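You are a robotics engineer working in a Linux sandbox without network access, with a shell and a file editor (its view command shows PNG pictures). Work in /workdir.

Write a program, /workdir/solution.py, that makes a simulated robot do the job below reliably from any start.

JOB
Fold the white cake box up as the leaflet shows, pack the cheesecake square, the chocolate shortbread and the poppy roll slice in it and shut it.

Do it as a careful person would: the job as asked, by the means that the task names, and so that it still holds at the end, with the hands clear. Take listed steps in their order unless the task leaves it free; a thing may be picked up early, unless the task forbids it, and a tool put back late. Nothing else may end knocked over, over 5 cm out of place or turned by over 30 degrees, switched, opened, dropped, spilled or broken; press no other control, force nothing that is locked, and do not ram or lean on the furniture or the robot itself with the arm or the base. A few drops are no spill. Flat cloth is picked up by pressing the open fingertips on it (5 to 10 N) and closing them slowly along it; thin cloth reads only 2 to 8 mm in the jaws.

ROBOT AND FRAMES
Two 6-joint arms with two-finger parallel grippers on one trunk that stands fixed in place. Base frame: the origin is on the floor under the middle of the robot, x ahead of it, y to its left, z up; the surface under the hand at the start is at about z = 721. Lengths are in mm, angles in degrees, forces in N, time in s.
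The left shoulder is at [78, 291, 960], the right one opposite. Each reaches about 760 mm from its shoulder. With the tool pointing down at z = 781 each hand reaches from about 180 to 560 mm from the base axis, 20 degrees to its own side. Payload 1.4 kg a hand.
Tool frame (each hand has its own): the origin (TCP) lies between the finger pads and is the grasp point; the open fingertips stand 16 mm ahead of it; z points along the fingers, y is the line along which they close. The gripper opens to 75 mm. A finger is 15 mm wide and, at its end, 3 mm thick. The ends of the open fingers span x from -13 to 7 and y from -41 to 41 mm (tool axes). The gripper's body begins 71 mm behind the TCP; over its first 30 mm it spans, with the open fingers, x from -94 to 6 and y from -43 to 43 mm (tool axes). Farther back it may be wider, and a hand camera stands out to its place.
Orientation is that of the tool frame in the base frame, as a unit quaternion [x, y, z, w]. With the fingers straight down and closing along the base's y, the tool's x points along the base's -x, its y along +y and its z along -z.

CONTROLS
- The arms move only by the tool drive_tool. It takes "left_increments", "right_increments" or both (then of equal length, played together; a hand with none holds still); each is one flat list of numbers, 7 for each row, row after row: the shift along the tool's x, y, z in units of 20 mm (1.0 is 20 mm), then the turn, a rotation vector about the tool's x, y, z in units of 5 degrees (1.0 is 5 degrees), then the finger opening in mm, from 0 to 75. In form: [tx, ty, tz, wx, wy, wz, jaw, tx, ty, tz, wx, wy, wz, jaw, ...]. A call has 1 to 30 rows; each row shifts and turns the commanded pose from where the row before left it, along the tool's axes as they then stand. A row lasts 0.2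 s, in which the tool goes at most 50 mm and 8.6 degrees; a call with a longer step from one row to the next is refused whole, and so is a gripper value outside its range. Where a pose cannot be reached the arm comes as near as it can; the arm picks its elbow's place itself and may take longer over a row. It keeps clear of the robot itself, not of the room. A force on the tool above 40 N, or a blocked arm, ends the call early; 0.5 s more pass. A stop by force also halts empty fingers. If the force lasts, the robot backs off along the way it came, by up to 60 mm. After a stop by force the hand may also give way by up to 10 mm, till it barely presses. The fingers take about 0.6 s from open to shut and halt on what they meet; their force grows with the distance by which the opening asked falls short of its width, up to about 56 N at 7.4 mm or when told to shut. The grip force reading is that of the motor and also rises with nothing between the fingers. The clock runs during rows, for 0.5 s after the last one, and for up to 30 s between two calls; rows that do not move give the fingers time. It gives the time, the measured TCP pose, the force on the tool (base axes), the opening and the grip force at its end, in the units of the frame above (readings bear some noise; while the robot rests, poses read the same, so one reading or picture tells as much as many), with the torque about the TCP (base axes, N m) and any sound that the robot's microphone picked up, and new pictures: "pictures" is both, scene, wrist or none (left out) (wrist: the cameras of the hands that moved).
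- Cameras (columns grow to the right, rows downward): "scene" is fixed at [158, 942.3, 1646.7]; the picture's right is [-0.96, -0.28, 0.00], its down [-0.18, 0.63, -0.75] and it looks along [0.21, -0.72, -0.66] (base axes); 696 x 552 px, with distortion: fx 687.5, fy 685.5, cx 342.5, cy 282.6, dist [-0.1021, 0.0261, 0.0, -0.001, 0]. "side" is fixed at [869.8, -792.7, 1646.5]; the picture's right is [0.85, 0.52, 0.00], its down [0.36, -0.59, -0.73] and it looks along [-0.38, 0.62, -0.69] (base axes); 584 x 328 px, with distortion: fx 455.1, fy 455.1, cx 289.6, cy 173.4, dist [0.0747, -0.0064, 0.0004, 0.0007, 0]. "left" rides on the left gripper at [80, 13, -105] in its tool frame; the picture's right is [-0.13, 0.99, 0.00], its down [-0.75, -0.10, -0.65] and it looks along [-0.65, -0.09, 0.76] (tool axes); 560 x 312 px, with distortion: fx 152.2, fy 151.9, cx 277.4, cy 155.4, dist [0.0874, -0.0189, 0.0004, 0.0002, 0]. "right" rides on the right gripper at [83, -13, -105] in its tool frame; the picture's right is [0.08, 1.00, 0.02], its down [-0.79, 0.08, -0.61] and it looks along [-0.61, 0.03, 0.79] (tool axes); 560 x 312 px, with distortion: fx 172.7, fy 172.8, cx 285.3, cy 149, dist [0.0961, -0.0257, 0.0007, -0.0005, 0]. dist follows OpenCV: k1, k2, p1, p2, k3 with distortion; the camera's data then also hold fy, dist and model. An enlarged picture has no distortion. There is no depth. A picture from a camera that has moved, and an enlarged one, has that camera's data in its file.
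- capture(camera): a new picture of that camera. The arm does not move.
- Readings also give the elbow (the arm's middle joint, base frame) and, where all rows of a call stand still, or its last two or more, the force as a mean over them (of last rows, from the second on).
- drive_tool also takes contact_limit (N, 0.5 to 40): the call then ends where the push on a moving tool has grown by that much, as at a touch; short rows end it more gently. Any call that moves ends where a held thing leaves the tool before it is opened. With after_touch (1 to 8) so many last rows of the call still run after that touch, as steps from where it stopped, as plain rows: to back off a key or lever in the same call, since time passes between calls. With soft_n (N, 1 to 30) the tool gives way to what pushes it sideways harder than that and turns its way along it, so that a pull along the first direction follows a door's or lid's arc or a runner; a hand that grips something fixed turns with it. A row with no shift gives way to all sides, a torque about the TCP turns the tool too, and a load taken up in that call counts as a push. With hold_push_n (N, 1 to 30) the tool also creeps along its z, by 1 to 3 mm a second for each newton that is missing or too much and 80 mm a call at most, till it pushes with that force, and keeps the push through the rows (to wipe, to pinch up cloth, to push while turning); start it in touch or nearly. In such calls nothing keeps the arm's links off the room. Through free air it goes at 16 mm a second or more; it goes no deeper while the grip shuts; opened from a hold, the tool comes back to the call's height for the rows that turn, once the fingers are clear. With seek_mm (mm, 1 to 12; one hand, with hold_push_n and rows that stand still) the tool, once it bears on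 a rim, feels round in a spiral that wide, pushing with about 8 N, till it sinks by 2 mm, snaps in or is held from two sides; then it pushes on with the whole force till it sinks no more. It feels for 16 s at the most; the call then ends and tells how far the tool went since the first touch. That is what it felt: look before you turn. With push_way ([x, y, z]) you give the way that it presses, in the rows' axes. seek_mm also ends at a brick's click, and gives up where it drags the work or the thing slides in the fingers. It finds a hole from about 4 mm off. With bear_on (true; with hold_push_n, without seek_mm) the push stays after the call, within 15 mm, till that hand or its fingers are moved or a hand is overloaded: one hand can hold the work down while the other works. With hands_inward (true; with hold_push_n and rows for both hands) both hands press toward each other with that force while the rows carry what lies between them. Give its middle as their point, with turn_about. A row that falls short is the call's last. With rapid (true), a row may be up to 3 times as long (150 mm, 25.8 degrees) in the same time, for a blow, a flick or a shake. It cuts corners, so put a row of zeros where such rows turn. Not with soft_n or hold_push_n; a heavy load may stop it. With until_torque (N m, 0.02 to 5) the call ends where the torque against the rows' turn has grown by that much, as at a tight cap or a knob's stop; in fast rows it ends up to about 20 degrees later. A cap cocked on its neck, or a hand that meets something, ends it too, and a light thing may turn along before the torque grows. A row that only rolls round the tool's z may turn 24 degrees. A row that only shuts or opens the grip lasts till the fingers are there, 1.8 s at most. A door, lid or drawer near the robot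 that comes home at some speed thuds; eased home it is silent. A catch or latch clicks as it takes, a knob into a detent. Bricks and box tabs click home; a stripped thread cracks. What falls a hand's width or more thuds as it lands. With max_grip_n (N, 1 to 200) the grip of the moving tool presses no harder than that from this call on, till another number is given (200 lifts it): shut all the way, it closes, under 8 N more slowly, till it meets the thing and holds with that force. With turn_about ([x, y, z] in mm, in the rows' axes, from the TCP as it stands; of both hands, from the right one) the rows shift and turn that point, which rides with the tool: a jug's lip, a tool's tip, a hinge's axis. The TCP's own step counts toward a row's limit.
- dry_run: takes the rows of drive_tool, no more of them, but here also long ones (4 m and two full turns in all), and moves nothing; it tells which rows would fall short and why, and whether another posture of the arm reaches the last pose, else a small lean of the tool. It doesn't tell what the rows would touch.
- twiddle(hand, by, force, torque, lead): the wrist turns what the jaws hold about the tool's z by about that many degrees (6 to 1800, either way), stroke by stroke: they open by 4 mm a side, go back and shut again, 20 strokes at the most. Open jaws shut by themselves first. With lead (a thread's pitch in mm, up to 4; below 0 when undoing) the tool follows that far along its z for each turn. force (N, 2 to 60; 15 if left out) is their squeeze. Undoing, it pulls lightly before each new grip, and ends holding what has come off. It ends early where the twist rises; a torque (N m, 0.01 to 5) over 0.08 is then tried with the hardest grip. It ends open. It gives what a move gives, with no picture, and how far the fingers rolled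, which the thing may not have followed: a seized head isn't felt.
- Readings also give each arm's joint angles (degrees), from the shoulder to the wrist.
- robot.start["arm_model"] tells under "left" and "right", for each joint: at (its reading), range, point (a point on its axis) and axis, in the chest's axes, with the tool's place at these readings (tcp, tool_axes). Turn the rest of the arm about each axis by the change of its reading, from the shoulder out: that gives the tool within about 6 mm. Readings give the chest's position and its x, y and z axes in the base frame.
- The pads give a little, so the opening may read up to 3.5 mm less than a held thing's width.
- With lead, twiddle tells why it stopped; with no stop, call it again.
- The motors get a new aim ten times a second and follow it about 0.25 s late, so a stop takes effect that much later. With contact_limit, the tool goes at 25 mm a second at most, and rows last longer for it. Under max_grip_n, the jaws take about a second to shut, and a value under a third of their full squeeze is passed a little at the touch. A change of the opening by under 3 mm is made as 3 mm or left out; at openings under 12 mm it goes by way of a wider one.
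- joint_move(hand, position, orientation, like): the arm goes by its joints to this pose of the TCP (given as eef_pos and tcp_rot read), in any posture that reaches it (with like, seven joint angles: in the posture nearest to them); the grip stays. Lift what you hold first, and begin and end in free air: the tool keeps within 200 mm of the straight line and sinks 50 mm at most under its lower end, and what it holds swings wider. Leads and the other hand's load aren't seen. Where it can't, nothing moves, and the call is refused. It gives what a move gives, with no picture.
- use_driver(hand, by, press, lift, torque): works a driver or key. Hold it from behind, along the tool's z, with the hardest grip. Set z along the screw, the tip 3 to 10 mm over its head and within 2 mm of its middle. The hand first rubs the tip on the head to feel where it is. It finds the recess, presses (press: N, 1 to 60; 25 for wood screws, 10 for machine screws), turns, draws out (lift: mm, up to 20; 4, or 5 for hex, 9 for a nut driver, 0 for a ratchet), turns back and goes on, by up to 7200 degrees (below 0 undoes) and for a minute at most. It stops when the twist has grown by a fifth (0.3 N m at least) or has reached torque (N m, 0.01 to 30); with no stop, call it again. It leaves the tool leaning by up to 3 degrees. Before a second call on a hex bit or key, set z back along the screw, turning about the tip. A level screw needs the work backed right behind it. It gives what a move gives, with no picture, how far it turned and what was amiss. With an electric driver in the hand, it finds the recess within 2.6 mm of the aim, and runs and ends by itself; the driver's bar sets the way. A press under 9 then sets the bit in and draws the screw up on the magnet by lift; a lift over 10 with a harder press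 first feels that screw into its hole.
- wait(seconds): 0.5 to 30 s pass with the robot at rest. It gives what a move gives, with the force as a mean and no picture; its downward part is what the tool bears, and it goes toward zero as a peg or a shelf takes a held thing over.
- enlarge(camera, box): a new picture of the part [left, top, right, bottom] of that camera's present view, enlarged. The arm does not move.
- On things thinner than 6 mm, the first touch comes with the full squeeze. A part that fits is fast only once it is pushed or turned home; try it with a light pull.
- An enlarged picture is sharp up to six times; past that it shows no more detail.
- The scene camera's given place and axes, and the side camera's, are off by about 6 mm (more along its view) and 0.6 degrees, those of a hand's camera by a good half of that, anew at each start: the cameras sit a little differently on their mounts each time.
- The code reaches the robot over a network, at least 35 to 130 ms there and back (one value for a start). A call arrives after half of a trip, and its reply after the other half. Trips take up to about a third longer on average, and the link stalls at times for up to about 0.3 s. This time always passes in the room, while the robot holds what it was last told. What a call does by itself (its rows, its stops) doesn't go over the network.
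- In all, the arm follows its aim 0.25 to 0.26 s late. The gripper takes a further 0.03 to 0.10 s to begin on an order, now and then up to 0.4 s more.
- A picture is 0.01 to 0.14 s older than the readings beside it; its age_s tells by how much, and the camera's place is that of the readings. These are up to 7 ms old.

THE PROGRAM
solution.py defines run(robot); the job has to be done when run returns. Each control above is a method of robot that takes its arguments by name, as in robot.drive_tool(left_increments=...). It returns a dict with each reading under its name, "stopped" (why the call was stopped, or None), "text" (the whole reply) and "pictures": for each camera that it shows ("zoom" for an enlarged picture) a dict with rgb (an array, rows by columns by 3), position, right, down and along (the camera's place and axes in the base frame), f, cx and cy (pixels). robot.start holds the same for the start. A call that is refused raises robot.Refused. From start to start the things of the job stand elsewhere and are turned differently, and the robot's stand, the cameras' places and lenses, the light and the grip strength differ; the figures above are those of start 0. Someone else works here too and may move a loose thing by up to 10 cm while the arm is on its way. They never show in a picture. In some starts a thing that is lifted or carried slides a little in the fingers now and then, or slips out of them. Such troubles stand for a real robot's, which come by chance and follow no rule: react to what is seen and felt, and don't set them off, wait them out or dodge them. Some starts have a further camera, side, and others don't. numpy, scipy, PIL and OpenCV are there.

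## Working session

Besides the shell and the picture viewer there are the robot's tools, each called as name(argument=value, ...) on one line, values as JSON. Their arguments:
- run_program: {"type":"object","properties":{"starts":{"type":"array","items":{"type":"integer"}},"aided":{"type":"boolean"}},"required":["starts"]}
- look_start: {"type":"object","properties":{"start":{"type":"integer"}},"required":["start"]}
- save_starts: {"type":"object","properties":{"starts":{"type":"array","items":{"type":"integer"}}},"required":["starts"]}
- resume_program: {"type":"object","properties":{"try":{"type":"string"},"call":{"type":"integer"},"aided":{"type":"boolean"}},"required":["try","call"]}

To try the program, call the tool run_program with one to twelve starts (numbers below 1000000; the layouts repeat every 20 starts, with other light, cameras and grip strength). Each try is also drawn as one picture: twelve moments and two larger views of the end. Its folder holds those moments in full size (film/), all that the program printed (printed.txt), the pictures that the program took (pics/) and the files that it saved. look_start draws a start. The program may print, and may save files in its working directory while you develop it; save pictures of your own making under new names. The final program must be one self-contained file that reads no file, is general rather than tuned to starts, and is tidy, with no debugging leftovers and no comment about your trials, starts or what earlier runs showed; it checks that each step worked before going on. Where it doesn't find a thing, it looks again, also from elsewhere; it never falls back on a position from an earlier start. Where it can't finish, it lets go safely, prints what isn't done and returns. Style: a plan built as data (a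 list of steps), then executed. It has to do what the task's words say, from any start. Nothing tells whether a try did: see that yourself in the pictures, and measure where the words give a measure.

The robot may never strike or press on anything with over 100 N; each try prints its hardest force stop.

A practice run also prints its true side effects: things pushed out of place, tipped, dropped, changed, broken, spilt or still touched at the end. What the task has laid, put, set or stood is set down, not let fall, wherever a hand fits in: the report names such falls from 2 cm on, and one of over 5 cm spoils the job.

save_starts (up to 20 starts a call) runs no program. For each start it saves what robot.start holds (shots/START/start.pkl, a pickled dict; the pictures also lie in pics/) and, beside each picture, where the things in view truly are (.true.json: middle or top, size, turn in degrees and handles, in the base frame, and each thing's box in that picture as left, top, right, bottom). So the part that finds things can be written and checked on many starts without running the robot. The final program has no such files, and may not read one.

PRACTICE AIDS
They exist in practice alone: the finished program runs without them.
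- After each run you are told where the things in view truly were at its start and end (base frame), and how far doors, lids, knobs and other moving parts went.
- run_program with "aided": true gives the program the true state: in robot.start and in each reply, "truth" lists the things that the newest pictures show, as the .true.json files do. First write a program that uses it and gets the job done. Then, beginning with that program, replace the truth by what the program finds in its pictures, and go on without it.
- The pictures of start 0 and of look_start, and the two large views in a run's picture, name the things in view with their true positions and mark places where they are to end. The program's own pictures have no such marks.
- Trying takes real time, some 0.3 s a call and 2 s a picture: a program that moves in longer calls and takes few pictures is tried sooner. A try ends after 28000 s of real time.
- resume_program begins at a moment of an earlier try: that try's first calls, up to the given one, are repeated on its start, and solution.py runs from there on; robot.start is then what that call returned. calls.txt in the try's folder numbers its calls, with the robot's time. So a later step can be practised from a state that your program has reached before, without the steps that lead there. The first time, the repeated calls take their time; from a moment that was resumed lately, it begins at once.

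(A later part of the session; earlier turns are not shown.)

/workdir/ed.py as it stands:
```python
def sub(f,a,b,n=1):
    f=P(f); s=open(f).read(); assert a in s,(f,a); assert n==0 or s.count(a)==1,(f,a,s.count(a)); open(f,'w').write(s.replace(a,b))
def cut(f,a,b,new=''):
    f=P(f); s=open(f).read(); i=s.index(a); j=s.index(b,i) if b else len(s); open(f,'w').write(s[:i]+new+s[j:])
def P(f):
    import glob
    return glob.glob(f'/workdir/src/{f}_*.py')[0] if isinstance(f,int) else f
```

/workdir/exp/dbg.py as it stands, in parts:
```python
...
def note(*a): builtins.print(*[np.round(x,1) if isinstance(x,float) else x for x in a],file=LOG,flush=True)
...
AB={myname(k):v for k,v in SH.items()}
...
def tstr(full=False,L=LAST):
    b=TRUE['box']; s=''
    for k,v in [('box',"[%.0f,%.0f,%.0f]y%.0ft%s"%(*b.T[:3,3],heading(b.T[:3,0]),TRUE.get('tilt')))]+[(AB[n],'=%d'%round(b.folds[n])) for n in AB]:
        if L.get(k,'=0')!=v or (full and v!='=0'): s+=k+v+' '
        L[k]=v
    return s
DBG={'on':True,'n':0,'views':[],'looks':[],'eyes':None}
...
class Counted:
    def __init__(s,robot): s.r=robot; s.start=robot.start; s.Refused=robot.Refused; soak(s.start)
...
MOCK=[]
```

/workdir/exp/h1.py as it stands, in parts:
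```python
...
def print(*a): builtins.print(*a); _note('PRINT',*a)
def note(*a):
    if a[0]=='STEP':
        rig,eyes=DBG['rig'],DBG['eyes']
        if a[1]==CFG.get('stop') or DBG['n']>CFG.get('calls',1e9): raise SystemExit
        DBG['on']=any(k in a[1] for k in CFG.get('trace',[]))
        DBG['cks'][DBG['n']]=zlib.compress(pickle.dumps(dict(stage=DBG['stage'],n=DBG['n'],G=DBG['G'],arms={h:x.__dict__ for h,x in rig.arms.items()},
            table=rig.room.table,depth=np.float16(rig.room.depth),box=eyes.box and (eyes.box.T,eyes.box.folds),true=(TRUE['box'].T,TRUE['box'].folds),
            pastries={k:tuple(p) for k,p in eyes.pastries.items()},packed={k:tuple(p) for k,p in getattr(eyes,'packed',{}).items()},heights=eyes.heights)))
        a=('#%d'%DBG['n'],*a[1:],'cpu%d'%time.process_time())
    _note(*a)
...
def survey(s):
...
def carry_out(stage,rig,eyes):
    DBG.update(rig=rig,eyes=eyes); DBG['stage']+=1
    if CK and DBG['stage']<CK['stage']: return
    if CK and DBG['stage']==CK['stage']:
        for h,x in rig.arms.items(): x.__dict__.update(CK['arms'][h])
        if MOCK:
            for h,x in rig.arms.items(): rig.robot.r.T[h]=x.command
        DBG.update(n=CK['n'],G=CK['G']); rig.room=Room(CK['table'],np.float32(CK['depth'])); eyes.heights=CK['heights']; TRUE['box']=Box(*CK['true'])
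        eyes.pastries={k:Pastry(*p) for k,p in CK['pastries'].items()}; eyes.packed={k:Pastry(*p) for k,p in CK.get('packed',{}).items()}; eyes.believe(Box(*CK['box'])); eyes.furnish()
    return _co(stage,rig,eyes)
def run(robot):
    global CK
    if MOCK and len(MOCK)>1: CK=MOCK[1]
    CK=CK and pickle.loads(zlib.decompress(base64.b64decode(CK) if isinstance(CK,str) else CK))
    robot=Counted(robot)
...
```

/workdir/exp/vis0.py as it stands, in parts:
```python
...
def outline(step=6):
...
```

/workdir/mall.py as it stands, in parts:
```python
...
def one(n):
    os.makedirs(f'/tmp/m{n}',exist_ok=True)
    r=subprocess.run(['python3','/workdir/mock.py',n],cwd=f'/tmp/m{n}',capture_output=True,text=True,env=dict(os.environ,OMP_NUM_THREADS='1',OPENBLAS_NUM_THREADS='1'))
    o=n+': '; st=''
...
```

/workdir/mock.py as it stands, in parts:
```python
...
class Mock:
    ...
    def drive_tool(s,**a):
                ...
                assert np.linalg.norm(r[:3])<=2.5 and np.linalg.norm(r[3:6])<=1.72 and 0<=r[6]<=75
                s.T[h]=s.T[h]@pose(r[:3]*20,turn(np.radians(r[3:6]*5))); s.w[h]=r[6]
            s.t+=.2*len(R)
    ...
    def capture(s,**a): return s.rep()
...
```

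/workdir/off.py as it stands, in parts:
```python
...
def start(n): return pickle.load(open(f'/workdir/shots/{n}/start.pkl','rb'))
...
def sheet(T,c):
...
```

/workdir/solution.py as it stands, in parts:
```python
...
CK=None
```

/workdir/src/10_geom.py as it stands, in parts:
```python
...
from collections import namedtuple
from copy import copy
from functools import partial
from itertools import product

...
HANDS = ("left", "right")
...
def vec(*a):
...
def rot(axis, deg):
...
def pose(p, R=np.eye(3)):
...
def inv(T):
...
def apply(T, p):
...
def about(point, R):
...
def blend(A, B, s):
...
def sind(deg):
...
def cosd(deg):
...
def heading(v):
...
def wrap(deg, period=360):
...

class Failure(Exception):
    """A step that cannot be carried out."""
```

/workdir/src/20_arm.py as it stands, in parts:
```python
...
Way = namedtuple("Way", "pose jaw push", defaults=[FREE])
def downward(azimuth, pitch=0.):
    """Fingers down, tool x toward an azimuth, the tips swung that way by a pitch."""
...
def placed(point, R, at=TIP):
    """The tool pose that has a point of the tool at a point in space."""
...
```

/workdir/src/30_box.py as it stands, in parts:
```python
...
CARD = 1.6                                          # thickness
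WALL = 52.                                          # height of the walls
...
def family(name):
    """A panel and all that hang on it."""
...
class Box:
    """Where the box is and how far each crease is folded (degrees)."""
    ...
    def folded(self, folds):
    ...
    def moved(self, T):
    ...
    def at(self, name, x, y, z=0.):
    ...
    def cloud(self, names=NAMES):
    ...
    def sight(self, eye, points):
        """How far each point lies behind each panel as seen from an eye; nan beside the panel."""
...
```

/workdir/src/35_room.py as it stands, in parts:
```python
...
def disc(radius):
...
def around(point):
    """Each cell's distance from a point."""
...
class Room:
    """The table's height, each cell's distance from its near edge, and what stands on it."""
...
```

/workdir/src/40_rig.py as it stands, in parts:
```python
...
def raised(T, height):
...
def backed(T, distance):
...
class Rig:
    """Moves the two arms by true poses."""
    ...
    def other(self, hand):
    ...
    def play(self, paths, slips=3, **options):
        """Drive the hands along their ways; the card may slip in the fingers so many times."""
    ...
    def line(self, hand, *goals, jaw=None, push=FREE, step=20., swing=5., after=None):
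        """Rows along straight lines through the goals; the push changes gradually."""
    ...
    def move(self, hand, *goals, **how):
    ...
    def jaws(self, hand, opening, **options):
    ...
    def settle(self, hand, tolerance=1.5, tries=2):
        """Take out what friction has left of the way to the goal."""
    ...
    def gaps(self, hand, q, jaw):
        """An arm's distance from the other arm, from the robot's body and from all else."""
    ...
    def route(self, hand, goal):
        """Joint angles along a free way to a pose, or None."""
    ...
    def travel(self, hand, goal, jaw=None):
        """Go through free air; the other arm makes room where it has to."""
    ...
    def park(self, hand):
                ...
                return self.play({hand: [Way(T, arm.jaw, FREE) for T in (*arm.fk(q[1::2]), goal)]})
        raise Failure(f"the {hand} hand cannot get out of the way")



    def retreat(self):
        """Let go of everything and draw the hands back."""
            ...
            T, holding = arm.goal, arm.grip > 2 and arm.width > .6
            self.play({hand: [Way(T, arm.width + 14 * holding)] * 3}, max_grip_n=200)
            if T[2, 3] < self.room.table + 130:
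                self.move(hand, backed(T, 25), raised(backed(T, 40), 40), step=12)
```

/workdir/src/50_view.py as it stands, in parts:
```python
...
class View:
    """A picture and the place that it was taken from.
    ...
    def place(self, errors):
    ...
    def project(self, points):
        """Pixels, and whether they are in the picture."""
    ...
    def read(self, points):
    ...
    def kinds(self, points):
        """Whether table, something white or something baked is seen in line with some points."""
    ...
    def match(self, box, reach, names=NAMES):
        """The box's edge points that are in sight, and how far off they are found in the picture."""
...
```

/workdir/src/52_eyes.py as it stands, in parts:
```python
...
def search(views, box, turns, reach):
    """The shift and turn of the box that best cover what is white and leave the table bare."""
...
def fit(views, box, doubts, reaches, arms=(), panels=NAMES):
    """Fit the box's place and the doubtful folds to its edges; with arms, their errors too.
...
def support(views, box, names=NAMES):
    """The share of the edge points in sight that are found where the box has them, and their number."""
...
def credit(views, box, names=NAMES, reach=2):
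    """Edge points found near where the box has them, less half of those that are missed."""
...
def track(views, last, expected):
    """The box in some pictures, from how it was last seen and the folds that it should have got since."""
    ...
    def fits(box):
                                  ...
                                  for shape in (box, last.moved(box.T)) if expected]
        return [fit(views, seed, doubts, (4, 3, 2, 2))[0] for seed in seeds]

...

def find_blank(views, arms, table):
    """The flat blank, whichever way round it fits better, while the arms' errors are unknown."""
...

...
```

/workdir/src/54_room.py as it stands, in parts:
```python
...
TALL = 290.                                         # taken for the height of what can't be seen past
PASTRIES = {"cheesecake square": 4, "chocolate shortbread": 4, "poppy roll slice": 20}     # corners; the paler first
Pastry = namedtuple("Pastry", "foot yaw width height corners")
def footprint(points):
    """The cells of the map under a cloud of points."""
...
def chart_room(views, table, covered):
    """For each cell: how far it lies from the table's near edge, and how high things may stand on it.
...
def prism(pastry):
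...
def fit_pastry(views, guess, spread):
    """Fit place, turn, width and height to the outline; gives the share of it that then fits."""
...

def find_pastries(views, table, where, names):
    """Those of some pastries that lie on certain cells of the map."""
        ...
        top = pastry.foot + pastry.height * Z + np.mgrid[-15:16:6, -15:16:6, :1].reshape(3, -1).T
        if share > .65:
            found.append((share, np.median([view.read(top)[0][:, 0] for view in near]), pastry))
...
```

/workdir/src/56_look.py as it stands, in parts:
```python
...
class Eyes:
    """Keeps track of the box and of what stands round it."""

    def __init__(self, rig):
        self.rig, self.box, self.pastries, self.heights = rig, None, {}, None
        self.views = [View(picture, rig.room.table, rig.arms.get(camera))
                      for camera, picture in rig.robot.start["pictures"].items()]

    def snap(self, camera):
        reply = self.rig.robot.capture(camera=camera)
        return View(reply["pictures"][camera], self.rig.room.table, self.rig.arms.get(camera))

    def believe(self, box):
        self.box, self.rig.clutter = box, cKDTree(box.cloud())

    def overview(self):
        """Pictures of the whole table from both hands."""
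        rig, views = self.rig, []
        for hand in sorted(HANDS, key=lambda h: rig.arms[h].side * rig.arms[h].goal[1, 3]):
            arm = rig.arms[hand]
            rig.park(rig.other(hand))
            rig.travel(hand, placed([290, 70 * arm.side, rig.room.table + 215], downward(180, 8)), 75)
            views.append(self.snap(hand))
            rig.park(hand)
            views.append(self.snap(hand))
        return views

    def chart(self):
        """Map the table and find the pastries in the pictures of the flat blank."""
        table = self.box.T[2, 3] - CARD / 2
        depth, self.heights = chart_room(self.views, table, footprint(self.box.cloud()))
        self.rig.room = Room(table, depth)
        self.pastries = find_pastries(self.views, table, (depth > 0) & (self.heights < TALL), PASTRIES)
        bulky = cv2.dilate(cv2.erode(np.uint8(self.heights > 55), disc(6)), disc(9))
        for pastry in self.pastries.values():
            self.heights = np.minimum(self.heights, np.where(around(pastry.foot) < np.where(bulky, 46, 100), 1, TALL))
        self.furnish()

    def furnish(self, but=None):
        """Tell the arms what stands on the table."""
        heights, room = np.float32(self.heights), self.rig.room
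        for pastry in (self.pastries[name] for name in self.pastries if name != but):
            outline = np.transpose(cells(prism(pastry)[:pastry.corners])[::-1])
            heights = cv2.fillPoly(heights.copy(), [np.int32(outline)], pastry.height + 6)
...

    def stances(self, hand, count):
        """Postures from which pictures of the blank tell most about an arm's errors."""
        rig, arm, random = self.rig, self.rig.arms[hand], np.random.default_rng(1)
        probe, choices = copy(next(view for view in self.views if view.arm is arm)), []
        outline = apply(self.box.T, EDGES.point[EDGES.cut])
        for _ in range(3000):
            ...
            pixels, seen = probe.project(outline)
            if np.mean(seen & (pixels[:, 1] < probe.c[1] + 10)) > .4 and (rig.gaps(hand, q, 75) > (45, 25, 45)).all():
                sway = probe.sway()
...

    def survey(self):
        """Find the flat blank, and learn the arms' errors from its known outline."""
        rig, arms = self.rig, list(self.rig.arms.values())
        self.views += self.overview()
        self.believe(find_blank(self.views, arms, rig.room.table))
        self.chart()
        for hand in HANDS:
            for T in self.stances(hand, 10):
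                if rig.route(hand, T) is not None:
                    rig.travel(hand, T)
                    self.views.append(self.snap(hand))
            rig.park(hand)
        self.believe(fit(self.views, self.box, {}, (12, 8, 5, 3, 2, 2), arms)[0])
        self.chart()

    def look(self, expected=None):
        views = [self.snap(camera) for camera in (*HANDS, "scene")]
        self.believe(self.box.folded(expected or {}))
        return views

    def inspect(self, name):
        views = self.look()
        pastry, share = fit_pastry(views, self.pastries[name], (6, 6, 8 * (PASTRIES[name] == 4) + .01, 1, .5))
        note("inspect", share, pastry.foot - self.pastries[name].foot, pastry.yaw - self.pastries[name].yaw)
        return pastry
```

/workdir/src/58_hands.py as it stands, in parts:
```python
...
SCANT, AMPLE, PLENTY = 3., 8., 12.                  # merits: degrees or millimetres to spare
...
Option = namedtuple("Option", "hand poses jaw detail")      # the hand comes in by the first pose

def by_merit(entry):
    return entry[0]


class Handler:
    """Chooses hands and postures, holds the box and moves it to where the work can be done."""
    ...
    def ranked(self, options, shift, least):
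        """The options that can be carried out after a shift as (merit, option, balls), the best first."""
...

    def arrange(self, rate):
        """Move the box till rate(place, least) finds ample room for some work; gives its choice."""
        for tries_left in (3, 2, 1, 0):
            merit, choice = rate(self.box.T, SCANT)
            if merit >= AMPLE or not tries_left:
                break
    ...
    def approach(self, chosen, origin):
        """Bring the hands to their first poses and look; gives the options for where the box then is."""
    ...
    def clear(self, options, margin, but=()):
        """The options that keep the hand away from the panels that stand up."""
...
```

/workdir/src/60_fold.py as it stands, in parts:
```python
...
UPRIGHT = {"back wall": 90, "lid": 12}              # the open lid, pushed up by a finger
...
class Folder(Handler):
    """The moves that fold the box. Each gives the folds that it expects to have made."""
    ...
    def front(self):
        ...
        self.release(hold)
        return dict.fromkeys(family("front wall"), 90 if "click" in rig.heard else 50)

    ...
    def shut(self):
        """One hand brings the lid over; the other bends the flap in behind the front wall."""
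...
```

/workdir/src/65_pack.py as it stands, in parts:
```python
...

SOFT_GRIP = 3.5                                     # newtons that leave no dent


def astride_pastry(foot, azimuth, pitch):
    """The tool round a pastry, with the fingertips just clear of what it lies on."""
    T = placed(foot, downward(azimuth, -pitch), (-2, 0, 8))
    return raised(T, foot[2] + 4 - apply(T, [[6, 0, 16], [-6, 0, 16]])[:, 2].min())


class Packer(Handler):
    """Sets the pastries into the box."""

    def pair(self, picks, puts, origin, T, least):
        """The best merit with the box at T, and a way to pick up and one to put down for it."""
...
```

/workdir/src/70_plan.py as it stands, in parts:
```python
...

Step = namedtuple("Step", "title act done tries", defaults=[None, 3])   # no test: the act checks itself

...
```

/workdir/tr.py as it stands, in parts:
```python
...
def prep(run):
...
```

```bash
cd /workdir && cat > t.py <<'EOF'
exec(open('/workdir/ed.py').read())
cut(52,"        return [fit(views, seed, doubts","def find_blank(",'''        for seed in seeds:
            shape = fit(views, seed, doubts, (4, 3, 2, 2))[0]
            yield credit(views, shape), support(views, shape)[0], shape

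    best = max(fits(last.folded(expected)), key=by_merit)
    if best[1] < .7:
        best = max(best, *fits(search(views, last.folded(expected), range(-40, 41, 4), 170)), key=by_merit)
    return fit(views, best[2], {}, (4, 2))[0]


''')
cut(58,"def by_merit(entry):","class Handler")
sub(10,"class Failure(Exception):","def by_merit(entry):\n    return entry[0]\n\n\nclass Failure(Exception):")
EOF
python3 t.py; cat > t.py <<'EOF'
from tr import *
T=[]
for run in ('056_start35','056_start37','056_start39'):
    d=prep(run); tr={t['name']:t for t in d.start['truth']}; L=open(f'runs/{run}/log.txt').read()
    P={k:Pastry(*p) for k,p in pickle.loads(zlib.decompress(d.cks[sorted(d.cks)[1]]))['pastries'].items()}
    for name,p in P.items():
        n0=int(re.search(r'#(\d+) pack the '+name,L)[1]); ids,BT,f,_,n=next(l for l in d.looks if l[4]>n0)
        V,t=d.get(ids); track(V,t,{}); v=min(V[:2],key=lambda v:np.linalg.norm(v.T[:3,3]-p.foot))
        c=apply(d.G,np.array(tr[name]['centre'])*[1,1,0]); yaw=tr[name]['yaw']+heading(d.G[:3,0])
        def s(q): return '%s y%.0f w%.0f h%.0f'%((q.foot-c)[:2],wrap(q.yaw-yaw,90)*(q.corners==4),q.width,q.height)
        q,sh=fit_pastry([v],p,(8,8,10,3,2)); q2=find_pastries(V,d.table,around(p.foot)<45,[name]).get(name)
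        top=p.foot+np.mgrid[-10:11:10,-10:11:10,12:13].reshape(3,-1).T
        print(name[:4],tr[name]['size'],s(p),'|',s(q),'%.2f'%sh,'|',q2 and s(q2),sum(v.kinds(top).mean(-1) for v in V))
        I=cv2.resize(v.rgb,None,fx=3,fy=3,interpolation=cv2.INTER_CUBIC); px=(v.project(prism(q))[0]+.5)*3-.5; cv2.polylines(I,[cv2.convexHull(np.int32(px))],True,(0,255,0)); x,y=np.int32(px.mean(0)); T.append(np.pad(I,((150,150),(150,150),(0,0)))[y+20:y+280,x:x+300])
sheet(T,5)
EOF
python3 t.py
```

```text
chee [52.0, 52.0, 23.0] [-0.9 -0. ] y0 w50 h20 | [ 5.5 -1. ] y-2 w49 h20 0.97 | [ 7.9 -0.5] y-1 w49 h19 [0. 0. 2.]
choc [49.0, 49.0, 19.0] [-0.8  0.4] y-1 w47 h15 | [-0.1  0.5] y-1 w47 h15 0.56 | None [0.  0.7 1.3]
popp [53.0, 53.0, 20.0] [ 0.6 -0.1] y-0 w51 h17 | [2.3 1.4] y-0 w53 h17 1.00 | [1.4 0.9] y-0 w52 h18 [0. 0. 3.]
chee [50.0, 50.0, 23.0] [0.6 0. ] y-1 w47 h23 | [0.1 1.6] y-0 w49 h22 0.98 | [-0.1  1.7] y0 w49 h22 [0.  0.  2.4]
choc [54.0, 54.0, 20.0] [-0.3 -1. ] y1 w50 h16 | [-3.4  1.2] y0 w51 h17 0.96 | [-2.6  0.8] y-1 w51 h17 [0. 0. 2.]
popp [54.0, 54.0, 22.0] [1.4 0.3] y0 w51 h16 | [-2.4 -2.8] y0 w51 h17 1.00 | None [0. 0. 2.]
chee [56.0, 56.0, 22.0] [-0.6  1.1] y1 w56 h21 | [-4.9  2.2] y1 w55 h19 0.98 | [-5.3  2.2] y0 w54 h21 [0. 0. 2.]
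choc [49.0, 49.0, 20.0] [0.9 2.1] y0 w47 h16 | [1.1 1.8] y-3 w48 h17 0.66 | [-1.2  2.8] y3 w47 h17 [0.  0.  1.9]
popp [56.0, 56.0, 21.0] [1.5 1.2] y-0 w54 h18 | [0.6 1.3] y-0 w55 h18 1.00 | [0.3 1.2] y-0 w54 h18 [0. 0. 2.]
```

View /workdir/pics/m.png

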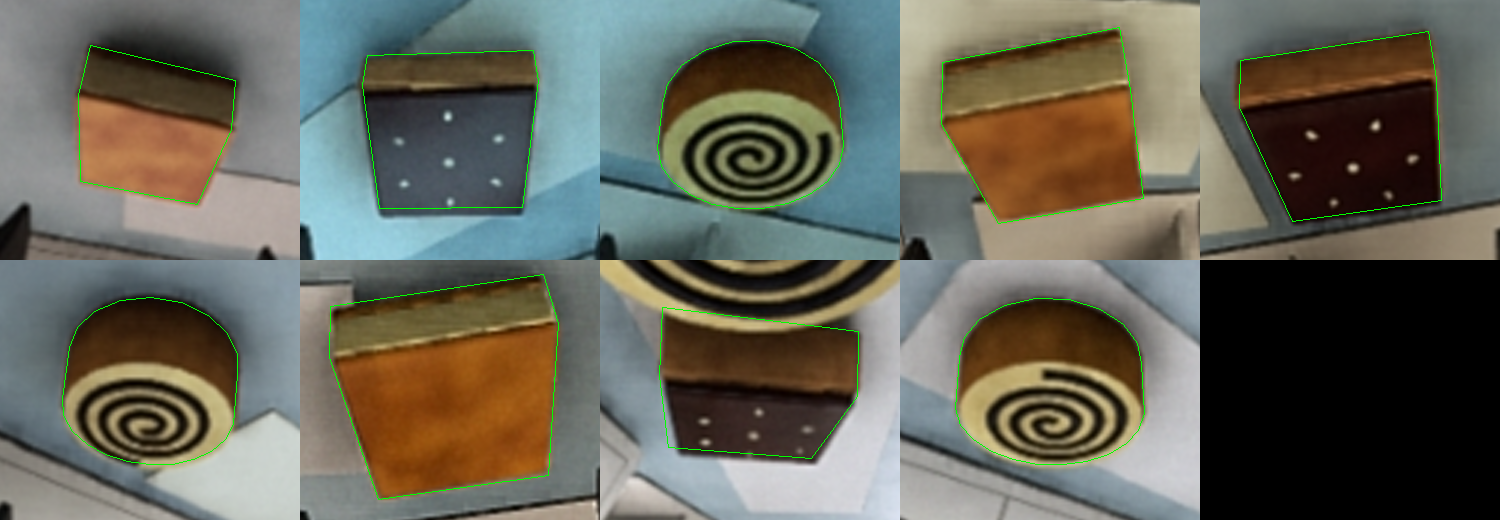

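```bash
cd /workdir && cat > t.py <<'EOF'
exec(open('/workdir/ed.py').read())
sub(54,"def find_pastries(",'''def presence(views, box, pastry):
    """How many views show a pastry at its place, less those that show the place empty."""
    points, total = pastry.foot + np.mgrid[-10:11:10, -10:11:10, 13:14].reshape(3, -1).T, 0.
    for view in views:
        table, white, baked = view.kinds(points) & ~(box.sight(view.T[:3, 3], points) > 0).any(0)
        total += baked.mean() - ((table | white) & (view.read(points)[0][:, 0] > -.7)).mean()
    return total


def find_pastries(''')
sub(54,"if share > .65:","if share > (.65 if len(near) > 4 else .55):")
cut(56,"    def __init__(self, rig):","    def furnish(",'''    def __init__(self, rig):
        self.rig, self.box, self.heights, self.pastries = rig, None, None, {}
        self.palettes, self.scene = {}, None        # what the survey tells about the cameras

    def snap(self, camera):
        picture = self.rig.robot.capture(camera=camera)["pictures"][camera]
        view = View(picture, self.rig.room.table, self.rig.arms.get(camera), self.palettes.get(camera))
        if camera == "scene" and self.scene is not None:
            view.T = view.given = self.scene
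        return view

    def aboard(self, name):
        """Whether a pastry lies on the card."""
        return name in self.pastries and (self.box.sight(self.pastries[name].foot + 12 * Z,
                                                         self.pastries[name].foot[None] - 5 * Z) > 0).any()

    def believe(self, box):
        for name in filter(self.aboard, PASTRIES):
            pastry, shift = self.pastries[name], box.T @ inv(self.box.T)
            self.pastries[name] = pastry._replace(foot=apply(shift, pastry.foot), yaw=pastry.yaw + heading(shift[:3, 0]))
        self.box, self.rig.clutter = box, cKDTree(box.cloud())

    def overview(self):
        """Pictures of the whole table from both hands."""
        rig, views = self.rig, []
        for hand in sorted(HANDS, key=lambda h: rig.arms[h].side * rig.arms[h].goal[1, 3]):
            arm = rig.arms[hand]
            rig.park(rig.other(hand))
            rig.travel(hand, placed([290, 70 * arm.side, rig.room.table + 215], downward(180, 8)), 75)
            views.append(self.snap(hand))
            rig.park(hand)
            views.append(self.snap(hand))
        return views

    def chart(self, views, blank):
        """Map the table and find the pastries in pictures that all show the flat blank at one place."""
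        shares = [support([view], blank)[0] for view in views if len(view.match(blank, 2).points) > 60]
        if len(shares) < 4 or sorted(shares)[1] < .35:
            raise Failure("the flat blank is not seen lying still")
        self.pastries = {}
        self.believe(blank)
        table = blank.T[2, 3] - CARD / 2
        depth, self.heights = chart_room(views, table, footprint(blank.cloud()))
        self.rig.room = Room(table, depth)
        self.seek(views, PASTRIES)

    def seek(self, views, names):
        """Search the table for some pastries."""
        room = self.rig.room
        where = (room.depth > 0) & (cv2.erode(np.float32(self.heights), disc(5)) < TALL)
        for name in set(self.pastries) - set(names):
            where &= around(self.pastries[name].foot) > 42
        bulky = cv2.dilate(cv2.erode(np.uint8(self.heights > 55), disc(6)), disc(9))
        for name, pastry in find_pastries(views, room.table, where, names).items():
            note("found", name, pastry.foot)
            self.pastries[name] = pastry
            self.heights = np.minimum(self.heights, np.where(around(pastry.foot) < np.where(bulky, 46, 100), 1, TALL))
        self.furnish()

''')
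sub(56,"for name in self.pastries if name != but):","for name in self.pastries if name != but and not self.aboard(name)):")
sub(56,'''    def stances(self, hand, count):
        """Postures from which pictures of the blank tell most about an arm's errors."""
        rig, arm, random = self.rig, self.rig.arms[hand], np.random.default_rng(1)
        probe, choices = copy(next(view for view in self.views if view.arm is arm)), []
''','''    def stances(self, view, count):
        """Postures from which pictures of the blank tell most about the errors of a view's arm."""
        rig, arm, random = self.rig, view.arm, np.random.default_rng(1)
        probe, choices = copy(view), []
''')
sub(56,"(rig.gaps(hand, q, 75) > (45, 25, 45))","(rig.gaps(arm.name, q, 75) > (45, 25, 45))")
cut(56,"    def survey(self):",None,'''    def survey(self):
        """Find the flat blank, and learn the errors of arms and cameras from its known outline."""
        rig, arms = self.rig, list(self.rig.arms.values())
        first = {camera: self.snap(camera) for camera in rig.robot.start["pictures"]}
        views = [*first.values(), *self.overview()]
        self.chart(views, find_blank(views, arms, rig.room.table))
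        for hand in HANDS:
            for T in self.stances(first[hand], 10):
                if rig.route(hand, T) is not None:
                    rig.travel(hand, T)
                    views.append(self.snap(hand))
            rig.park(hand)
        self.chart(views, fit(views, self.box, {}, (12, 8, 5, 3, 2, 2), arms)[0])
        self.scene = first["scene"].T
        self.palettes = {"scene": first["scene"].palette, **{
            arm.name: np.median([view.palette for view in views if view.arm is arm], 0) for arm in arms}}

    def look(self, expected=None, elsewhere=False):
        """See how the box lies and is folded, and follow the pastries that have left their places."""
        views = self.overview() if elsewhere else [self.snap(hand) for hand in HANDS]
        views.append(self.snap("scene"))
        box = track(views, self.box, expected or {})
        share, count = support(views, box)
        note("share", share * 100, count)
        if share < .38 or count < 40:
            raise Failure("the box is not to be made out")
        self.believe(box)
        gone = [name for name in PASTRIES if name not in self.pastries or presence(views, box, self.pastries[name]) < -.5]
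        if gone:
            note("gone", gone)
            self.seek(views, gone)
        return views

    def locate(self, name):
        """Make sure where a pastry is."""
        for elsewhere in (False, True):
            views = self.look(elsewhere=elsewhere)
            if name in self.pastries and presence(views, self.box, self.pastries[name]) > .4:
                return self.pastries[name]
        self.pastries.pop(name, None)
        raise Failure(f"the {name} is not to be seen")

    def inspect(self, hand, name):
        """A pastry as a hand sees it from close above."""
        known, view = self.pastries[name], self.snap(hand)
        pastry, share = fit_pastry([view], known, (8, 8, 10 if known.corners == 4 else .01, 3, 2))
        note("inspect", share * 100, pastry.foot - known.foot, pastry.yaw - known.yaw)
        if share < .35 or presence([view], self.box, pastry) < -.3:
            raise Failure(f"the {name} has moved")
        return pastry
''')
cut(65,"SOFT_GRIP =","def astride_pastry",'''SOFT_GRIP = 3.5                                     # newtons that leave no dent
SPOTS = (35, -35), (-35, -35), (0, 31), (35, 33), (-35, 33), (0, -35), (35, 0), (-35, 0)


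def spacing(spots, taken):
    """How far some spots of the base lie from each other and from those that are taken, up to enough."""
    return min([58, *(np.abs(np.subtract(a, b)).max() for i, a in enumerate(spots) for b in (*spots[:i], *taken))])


''')
cut(65,"    def pair(self",None,'''    def spot_of(self, name):
        return apply(inv(self.box.T), self.eyes.pastries[name].foot)[:2]

    def vacancies(self, inside):
        """The best spots for the other pastries while some lie in the box, and their spacing."""
        taken = [self.spot_of(name) for name in inside]
        return max(((spacing(spots, taken), spots) for spots in combinations(SPOTS, len(PASTRIES) - len(inside))), key=by_merit)

    def inside(self):
        return [name for name in self.eyes.pastries if np.abs(self.spot_of(name)).max() < 60]

    def packed(self, name):
        """Whether a pastry lies in the box and, with those that go in before it, leaves room for the rest."""
        earlier = list(PASTRIES)[:list(PASTRIES).index(name) + 1]
        return name in self.inside() and self.vacancies(set(earlier) & set(self.inside()))[0] > 52

    def pair(self, picks, puts, origin, T, least):
        """The best merit with the box at T, and a way to pick up and one to put down for it."""
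        walls, pairs = cKDTree(self.box.moved(T).cloud()), [(least, None)]
        puts = self.ranked(puts, T @ inv(origin), SCANT)
        for merit, pick, (p, r) in picks:
            free = (walls.query(p, distance_upper_bound=80)[0] - r).min()
            pairs += [(min(merit + 8, worth, free + 6, 15) - abs(pick.detail - put.detail) / 12 - pick.detail / 50, [pick, put])
                      for worth, put, _ in puts if put.hand == pick.hand]
        return max(pairs, key=by_merit)

    def transfer(self, name, spot, others):
        """Ways to pick a pastry up and to put it on a spot of the base, with the box moved to suit."""
        eyes, origin, pastry = self.eyes, self.box.T, self.eyes.pastries[name]
        eyes.furnish(but=name)
        picks = self.ranked([Option(hand, [raised(T, 68 if eyes.aboard(name) else 45), T], 75, pitch)
                             for pitch in range(0, 56, 4) for azimuth in pastry.yaw + np.arange(0, 360, 360 / pastry.corners)
                             for T in [astride_pastry(pastry.foot, azimuth, pitch)] for hand in HANDS], np.eye(4), 0)
        eyes.furnish()
        closing = max((0, 90), key=lambda angle: min(
            min(110 - np.abs(finger).max(), spacing([finger], others))
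            for finger in spot + 36 * np.outer((1, -1), (cosd(angle), sind(angle)))))
        puts = self.clear((Option(hand, [raised(T, 68), raised(T, 25), T], pastry.width + 9, pitch)
                           for pitch in range(0, 41, 4) for azimuth in heading(origin[:3, 0]) + closing + vec(90, -90)
                           for T in [astride_pastry(self.box.at("base", *spot, CARD / 2), azimuth, pitch)]
                           for hand in HANDS), -1)
        pick, put = self.arrange(partial(self.pair, picks, list(puts), origin), 0 if eyes.aboard(name) else 3)
        note("pack", pick.hand, pick.detail, put.detail, spot, closing)
        return pick, self.box.T @ inv(origin) @ np.array(put.poses)

    def pack(self, name):
        """Take a pastry gently and set it down in the box."""
        rig, eyes = self.rig, self.eyes
        pastry, others = eyes.locate(name), set(self.inside()) - {name}
        spot = self.vacancies(others)[1][0]
        pick, (over, near, down) = self.transfer(name, spot, [self.spot_of(other) for other in others])
        hand, arm, origin = pick.hand, rig.arms[pick.hand], self.box.T
        self.approach([pick], origin)
        over, near, down = self.box.T @ inv(origin) @ np.array([over, near, down])
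        seen = eyes.inspect(hand, name)
        if np.linalg.norm(seen.foot - pastry.foot) > 20:
            raise Failure(f"the {name} has moved")
        T = pose(seen.foot - pastry.foot) @ about(pastry.foot, rot(Z, wrap(seen.yaw - pastry.yaw, 360 / seen.corners))) @ pick.poses[1]
        lifted = raised(blend(T, down, .08), over[2, 3] - T[2, 3])

        def holding():
            return abs(arm.width - seen.width) < 12

        def bring(*poses, **pace):
            if not holding():
                raise Failure(f"the {name} is not in the fingers")
            rig.play({hand: rig.line(hand, *poses, **pace)}, slips=0)

        for goal in (raised(T, 28), T):
            rig.move(hand, goal, step=10)
            rig.settle(hand)
        rig.play({hand: [Way(T, 0)] * 8}, slips=0, max_grip_n=SOFT_GRIP)
        try:
            bring(raised(T, 15), lifted, over, step=14, swing=4)
            rig.settle(hand)
            bring(raised(down, 12), down, step=8)
        except Failure:
            if holding():
                bring(raised(arm.goal, lifted[2, 3] - arm.goal[2, 3]), lifted, raised(T, 15), T, step=14, swing=4)
            raise
        rig.jaws(hand, arm.width + 10, max_grip_n=200)
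        rig.move(hand, near, over)
        eyes.pastries[name] = seen._replace(foot=self.box.at("base", *spot, CARD / 2))
        eyes.furnish()
        eyes.locate(name)
''')
sub(10,"from itertools import product","from itertools import combinations, product")
sub(58,'''    def arrange(self, rate):
        """Move the box till rate(place, least) finds ample room for some work; gives its choice."""
        for tries_left in (3, 2, 1, 0):''','''    def arrange(self, rate, moves=3):
        """Move the box till rate(place, least) finds ample room for some work; gives its choice."""
        for moves_left in range(moves, -1, -1):''')
sub(58,"not tries_left","not moves_left")
cut(70,"Step = namedtuple",None,'''# A step acts, on some creases if any, till it is done. Where there is no test, the act checks itself.
Step = namedtuple("Step", "title act done creases tries", defaults=[None, (), 4])


def make_plan(rig, eyes):
    """The job as a list of stages, each a list of steps that build on each other."""
    folder, packer, lid = Folder(rig, eyes), Packer(rig, eyes), list(UPRIGHT)

    def bent(name, least):
        return lambda: eyes.box.folds[name] >= least

    def stood(name, angle):
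        return [Step(f"prise the {name} off the table", partial(folder.prise, name), bent(name, 24), [name], 8),
                Step(f"stand the {name} up", partial(folder.stand, name, angle), bent(name, 55), [name])]

    def squared(name, force, angle):
        return [*stood(name, 127), Step(f"crease the {name} square", partial(folder.overfold, name, force, angle),
                                        bent(name, 83), [name], 5)]

    def ears(end):
        return [Step(f"turn the {name} in", partial(folder.ear, name), bent(name, 83), [name])
                for name in (f"far {end} ear", f"near {end} ear")]

    return [[Step("find the blank", eyes.survey)],
            squared("far side", 12, 150),
            squared("near side", 12, 150),
            [*ears("front"),
             Step("roll the front wall over the ears", folder.front, bent("inner wall", 80), family("front wall"))],
            ears("back"),
            [Step("raise the back wall and the lid", folder.raise_back, None, lid)],
            squared("far wing", 24, 160),
            squared("near wing", 24, 160),
            stood("flap", 122),
            [Step(f"pack the {name}", partial(packer.pack, name), partial(packer.packed, name), (), 6) for name in PASTRIES],
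            [Step("shut the lid", folder.shut, folder.is_shut, [*lid, "flap"])]]


def recover(step, rig, eyes):
    """Let go after a mishap and take stock, from elsewhere if need be."""
    rig.retreat()
    if eyes.palettes:
        doubtful = {name: eyes.box.folds[name] for name in step.creases}
        try:
            eyes.look(doubtful)
        except Failure:
            eyes.look(doubtful, elsewhere=True)


def carry_out(stage, rig, eyes):
    """Work at the first step that is not done till all are."""
    tried, passed, trouble = [], [], None
    while step := next((s for s in stage if not (s.done() if s.done else s in passed)), None):
        if tried.count(step) == step.tries:
            raise trouble or Failure("the card does not stay as it should")
        tried.append(step)
        note("STEP", step.title)
        try:
            eyes.look(step.act())
            passed.append(step)
        except Failure as failure:
            trouble = failure
            print(f"Trouble on trying to {step.title}: {failure}")
            recover(step, rig, eyes)


def run(robot):
    rig = Rig(robot)
    eyes = Eyes(rig)
    plan = make_plan(rig, eyes)
    try:
        while plan:
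            carry_out(plan[0], rig, eyes)
            plan.pop(0)
        print("The box is folded, packed and shut.")
    except Failure as failure:
        print(f"Stopped, since {failure}. Not done: " + "; ".join(step.title for stage in plan for step in stage))
    for hand in HANDS:
        with suppress(Failure):
            rig.park(hand)
''')
sub(10,"from copy import copy","from contextlib import suppress\nfrom copy import copy")
sub(40,'''        raise Failure(f"the {hand} hand cannot get out of the way")



''','''        raise Failure(f"the {hand} hand cannot get out of the way")

''')
sub(40,'''            self.play({hand: [Way(T, arm.width + 14 * holding)] * 3}, max_grip_n=200)
            if T[2, 3] < self.room.table + 130:
                self.move(hand, backed(T, 25), raised(backed(T, 40), 40), step=12)''','''            with suppress(Failure):
                self.play({hand: [Way(T, arm.width + 14 * holding)] * 3}, max_grip_n=200)
            with suppress(Failure):
                if T[2, 3] < self.room.table + 85:
                    self.move(hand, raised(backed(T, 12), 12), raised(backed(T, 20), 60), step=12)''')
sub(60,'''        return dict.fromkeys(family("front wall"), 90 if "click" in rig.heard else 50)''','''        if "click" not in rig.heard:
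            return dict.fromkeys(family("front wall"), 50)
        self.eyes.believe(self.box.folded(dict.fromkeys([*family("front wall"), "far front ear", "near front ear"], 90)))''')
open(P(60),'a').write('''
    def is_shut(self):
        """Whether the lid's front edge is down at the rim, with the flap hanging behind the front wall."""
        edge, tip = apply(inv(self.box.T), [self.box.at("flap", 0, y) for y in (-313.6, -358.6)])
        return edge[2] < WALL + 10 and 60 < tip[1] < 92
''')
sub('/workdir/exp/h1.py',"packed={k:tuple(p) for k,p in getattr(eyes,'packed',{}).items()}","cams=(eyes.palettes,eyes.scene)")
sub('/workdir/exp/h1.py',"eyes.pastries={k:Pastry(*p) for k,p in CK['pastries'].items()}; eyes.packed={k:Pastry(*p) for k,p in CK.get('packed',{}).items()}; eyes.believe(Box(*CK['box']));","eyes.believe(Box(*CK['box'])); eyes.pastries={k:Pastry(*p) for k,p in CK['pastries'].items()}; eyes.palettes,eyes.scene=CK.get('cams',({0:0},None));")
sub('/workdir/exp/h1.py',"    if a[0]=='STEP':","    if a[0]=='share' and a[1]>60 or a[0]=='found' and DBG['stage']==0: return\n    if a[0]=='STEP':")
sub('/workdir/exp/h1.py',"    if MOCK and len(MOCK)>1: CK=MOCK[1]","""    if MOCK and len(MOCK)>1: CK=MOCK[1]
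    if MOCK: Eyes.locate=lambda s,name: s.pastries[name]; Eyes.inspect=lambda s,hand,name: s.pastries[name]""")
sub('/workdir/mock.py',"s.w[h]=r[6]","s.g=a.get('max_grip_n',getattr(s,'g',200)); s.w[h]=max(r[6],52*(s.g<5))")
sub('/workdir/exp/dbg.py',"+[(AB[n],'=%d'%round(b.folds[n])) for n in AB]:","+[(AB[n],'=%d'%round(b.folds[n])) for n in AB]+[(n[:4],'[%.0f,%.0f,%.0f]'%tuple(p) if abs(p).max()<90 else '=0') for n in PASTRIES if n in TRUE for p in [apply(inv(b.T),TRUE[n]['centre'])]]:")
EOF
python3 t.py; ./mk 'calls=1000' && python3 mall.py 0 3 5 9 14| cut -c1-400; grep -E "^pack|PRINT" /tmp/m0/log.txt | cut -c1-150
```

```text
0: turFB:7.6>11.5[354,132,-2,] pl24/24 pl24/4 pr24/24 calls 369 sim 782 cpu 10
3: raiBW:3.0>11.3[323,183,5,] pl20/20 pacCS:3.0>11.8[370,130,-0,] pr8/8 pr28/28 calls 374 sim 802 cpu 11
5: priNS:3.9>9.4[361,-11,21,] turFF:3.0>8.5[374,85,2,] turNF:6.7>8.7[372,136,-2,] rolFW:3.0>7.4[356,62,-1,] rolFW=7.4 turFB:3.0>7.3[375,232,-8,] turFB=7.3 turNB:5.1>10.1[402,45,8,] priNW:3.0>12.0[354,169,12,] creNW:6.8>12.0[370,130,-0,] priFO:3.0>11.7[377,130,5,] pacCS:6.1>7.8[291,281,-6,] pacCS=7.8 pl24/24 pacCS:3.0>9.1[406,49,-1,] pr44/40 pacPR=6.8 pr48/40 shuLC=6.5 calls 448 sim 956 cpu 41
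9: priFS:4.7>11.4[277,103,9,] priNS:3.0>12.0[334,61,20,] turFF:4.9>12.0[323,126,7,] turNF:3.0>9.6[304,180,-6,] rolFW:3.0>11.7[323,109,5,] turNB:3.0>11.9[354,56,18,] raiBW:3.0>12.0[324,125,7,] pacCS:3.0>11.2[336,99,15,] pr40/40 pr32/8 pr44/40 calls 418 sim 858 cpu 29
14: priNS:3.0>12.0[336,140,-11,] turNB:3.0>12.0[375,226,-15,] raiBW:3.0>5.3[307,150,-4,] raiBW=5.3 priNW:3.0>12.0[388,297,-9,] pacCS:3.0>11.7[363,135,-6,] pr16/16 pr8/8 pl20/20 calls 397 sim 837 cpu 18
pack left 24 24 (35, -35) 0
pack left 24 4 (-35, -35) 90
pack right 24 24 (0, 31) 0
PRINT The box is folded, packed and shut.
```

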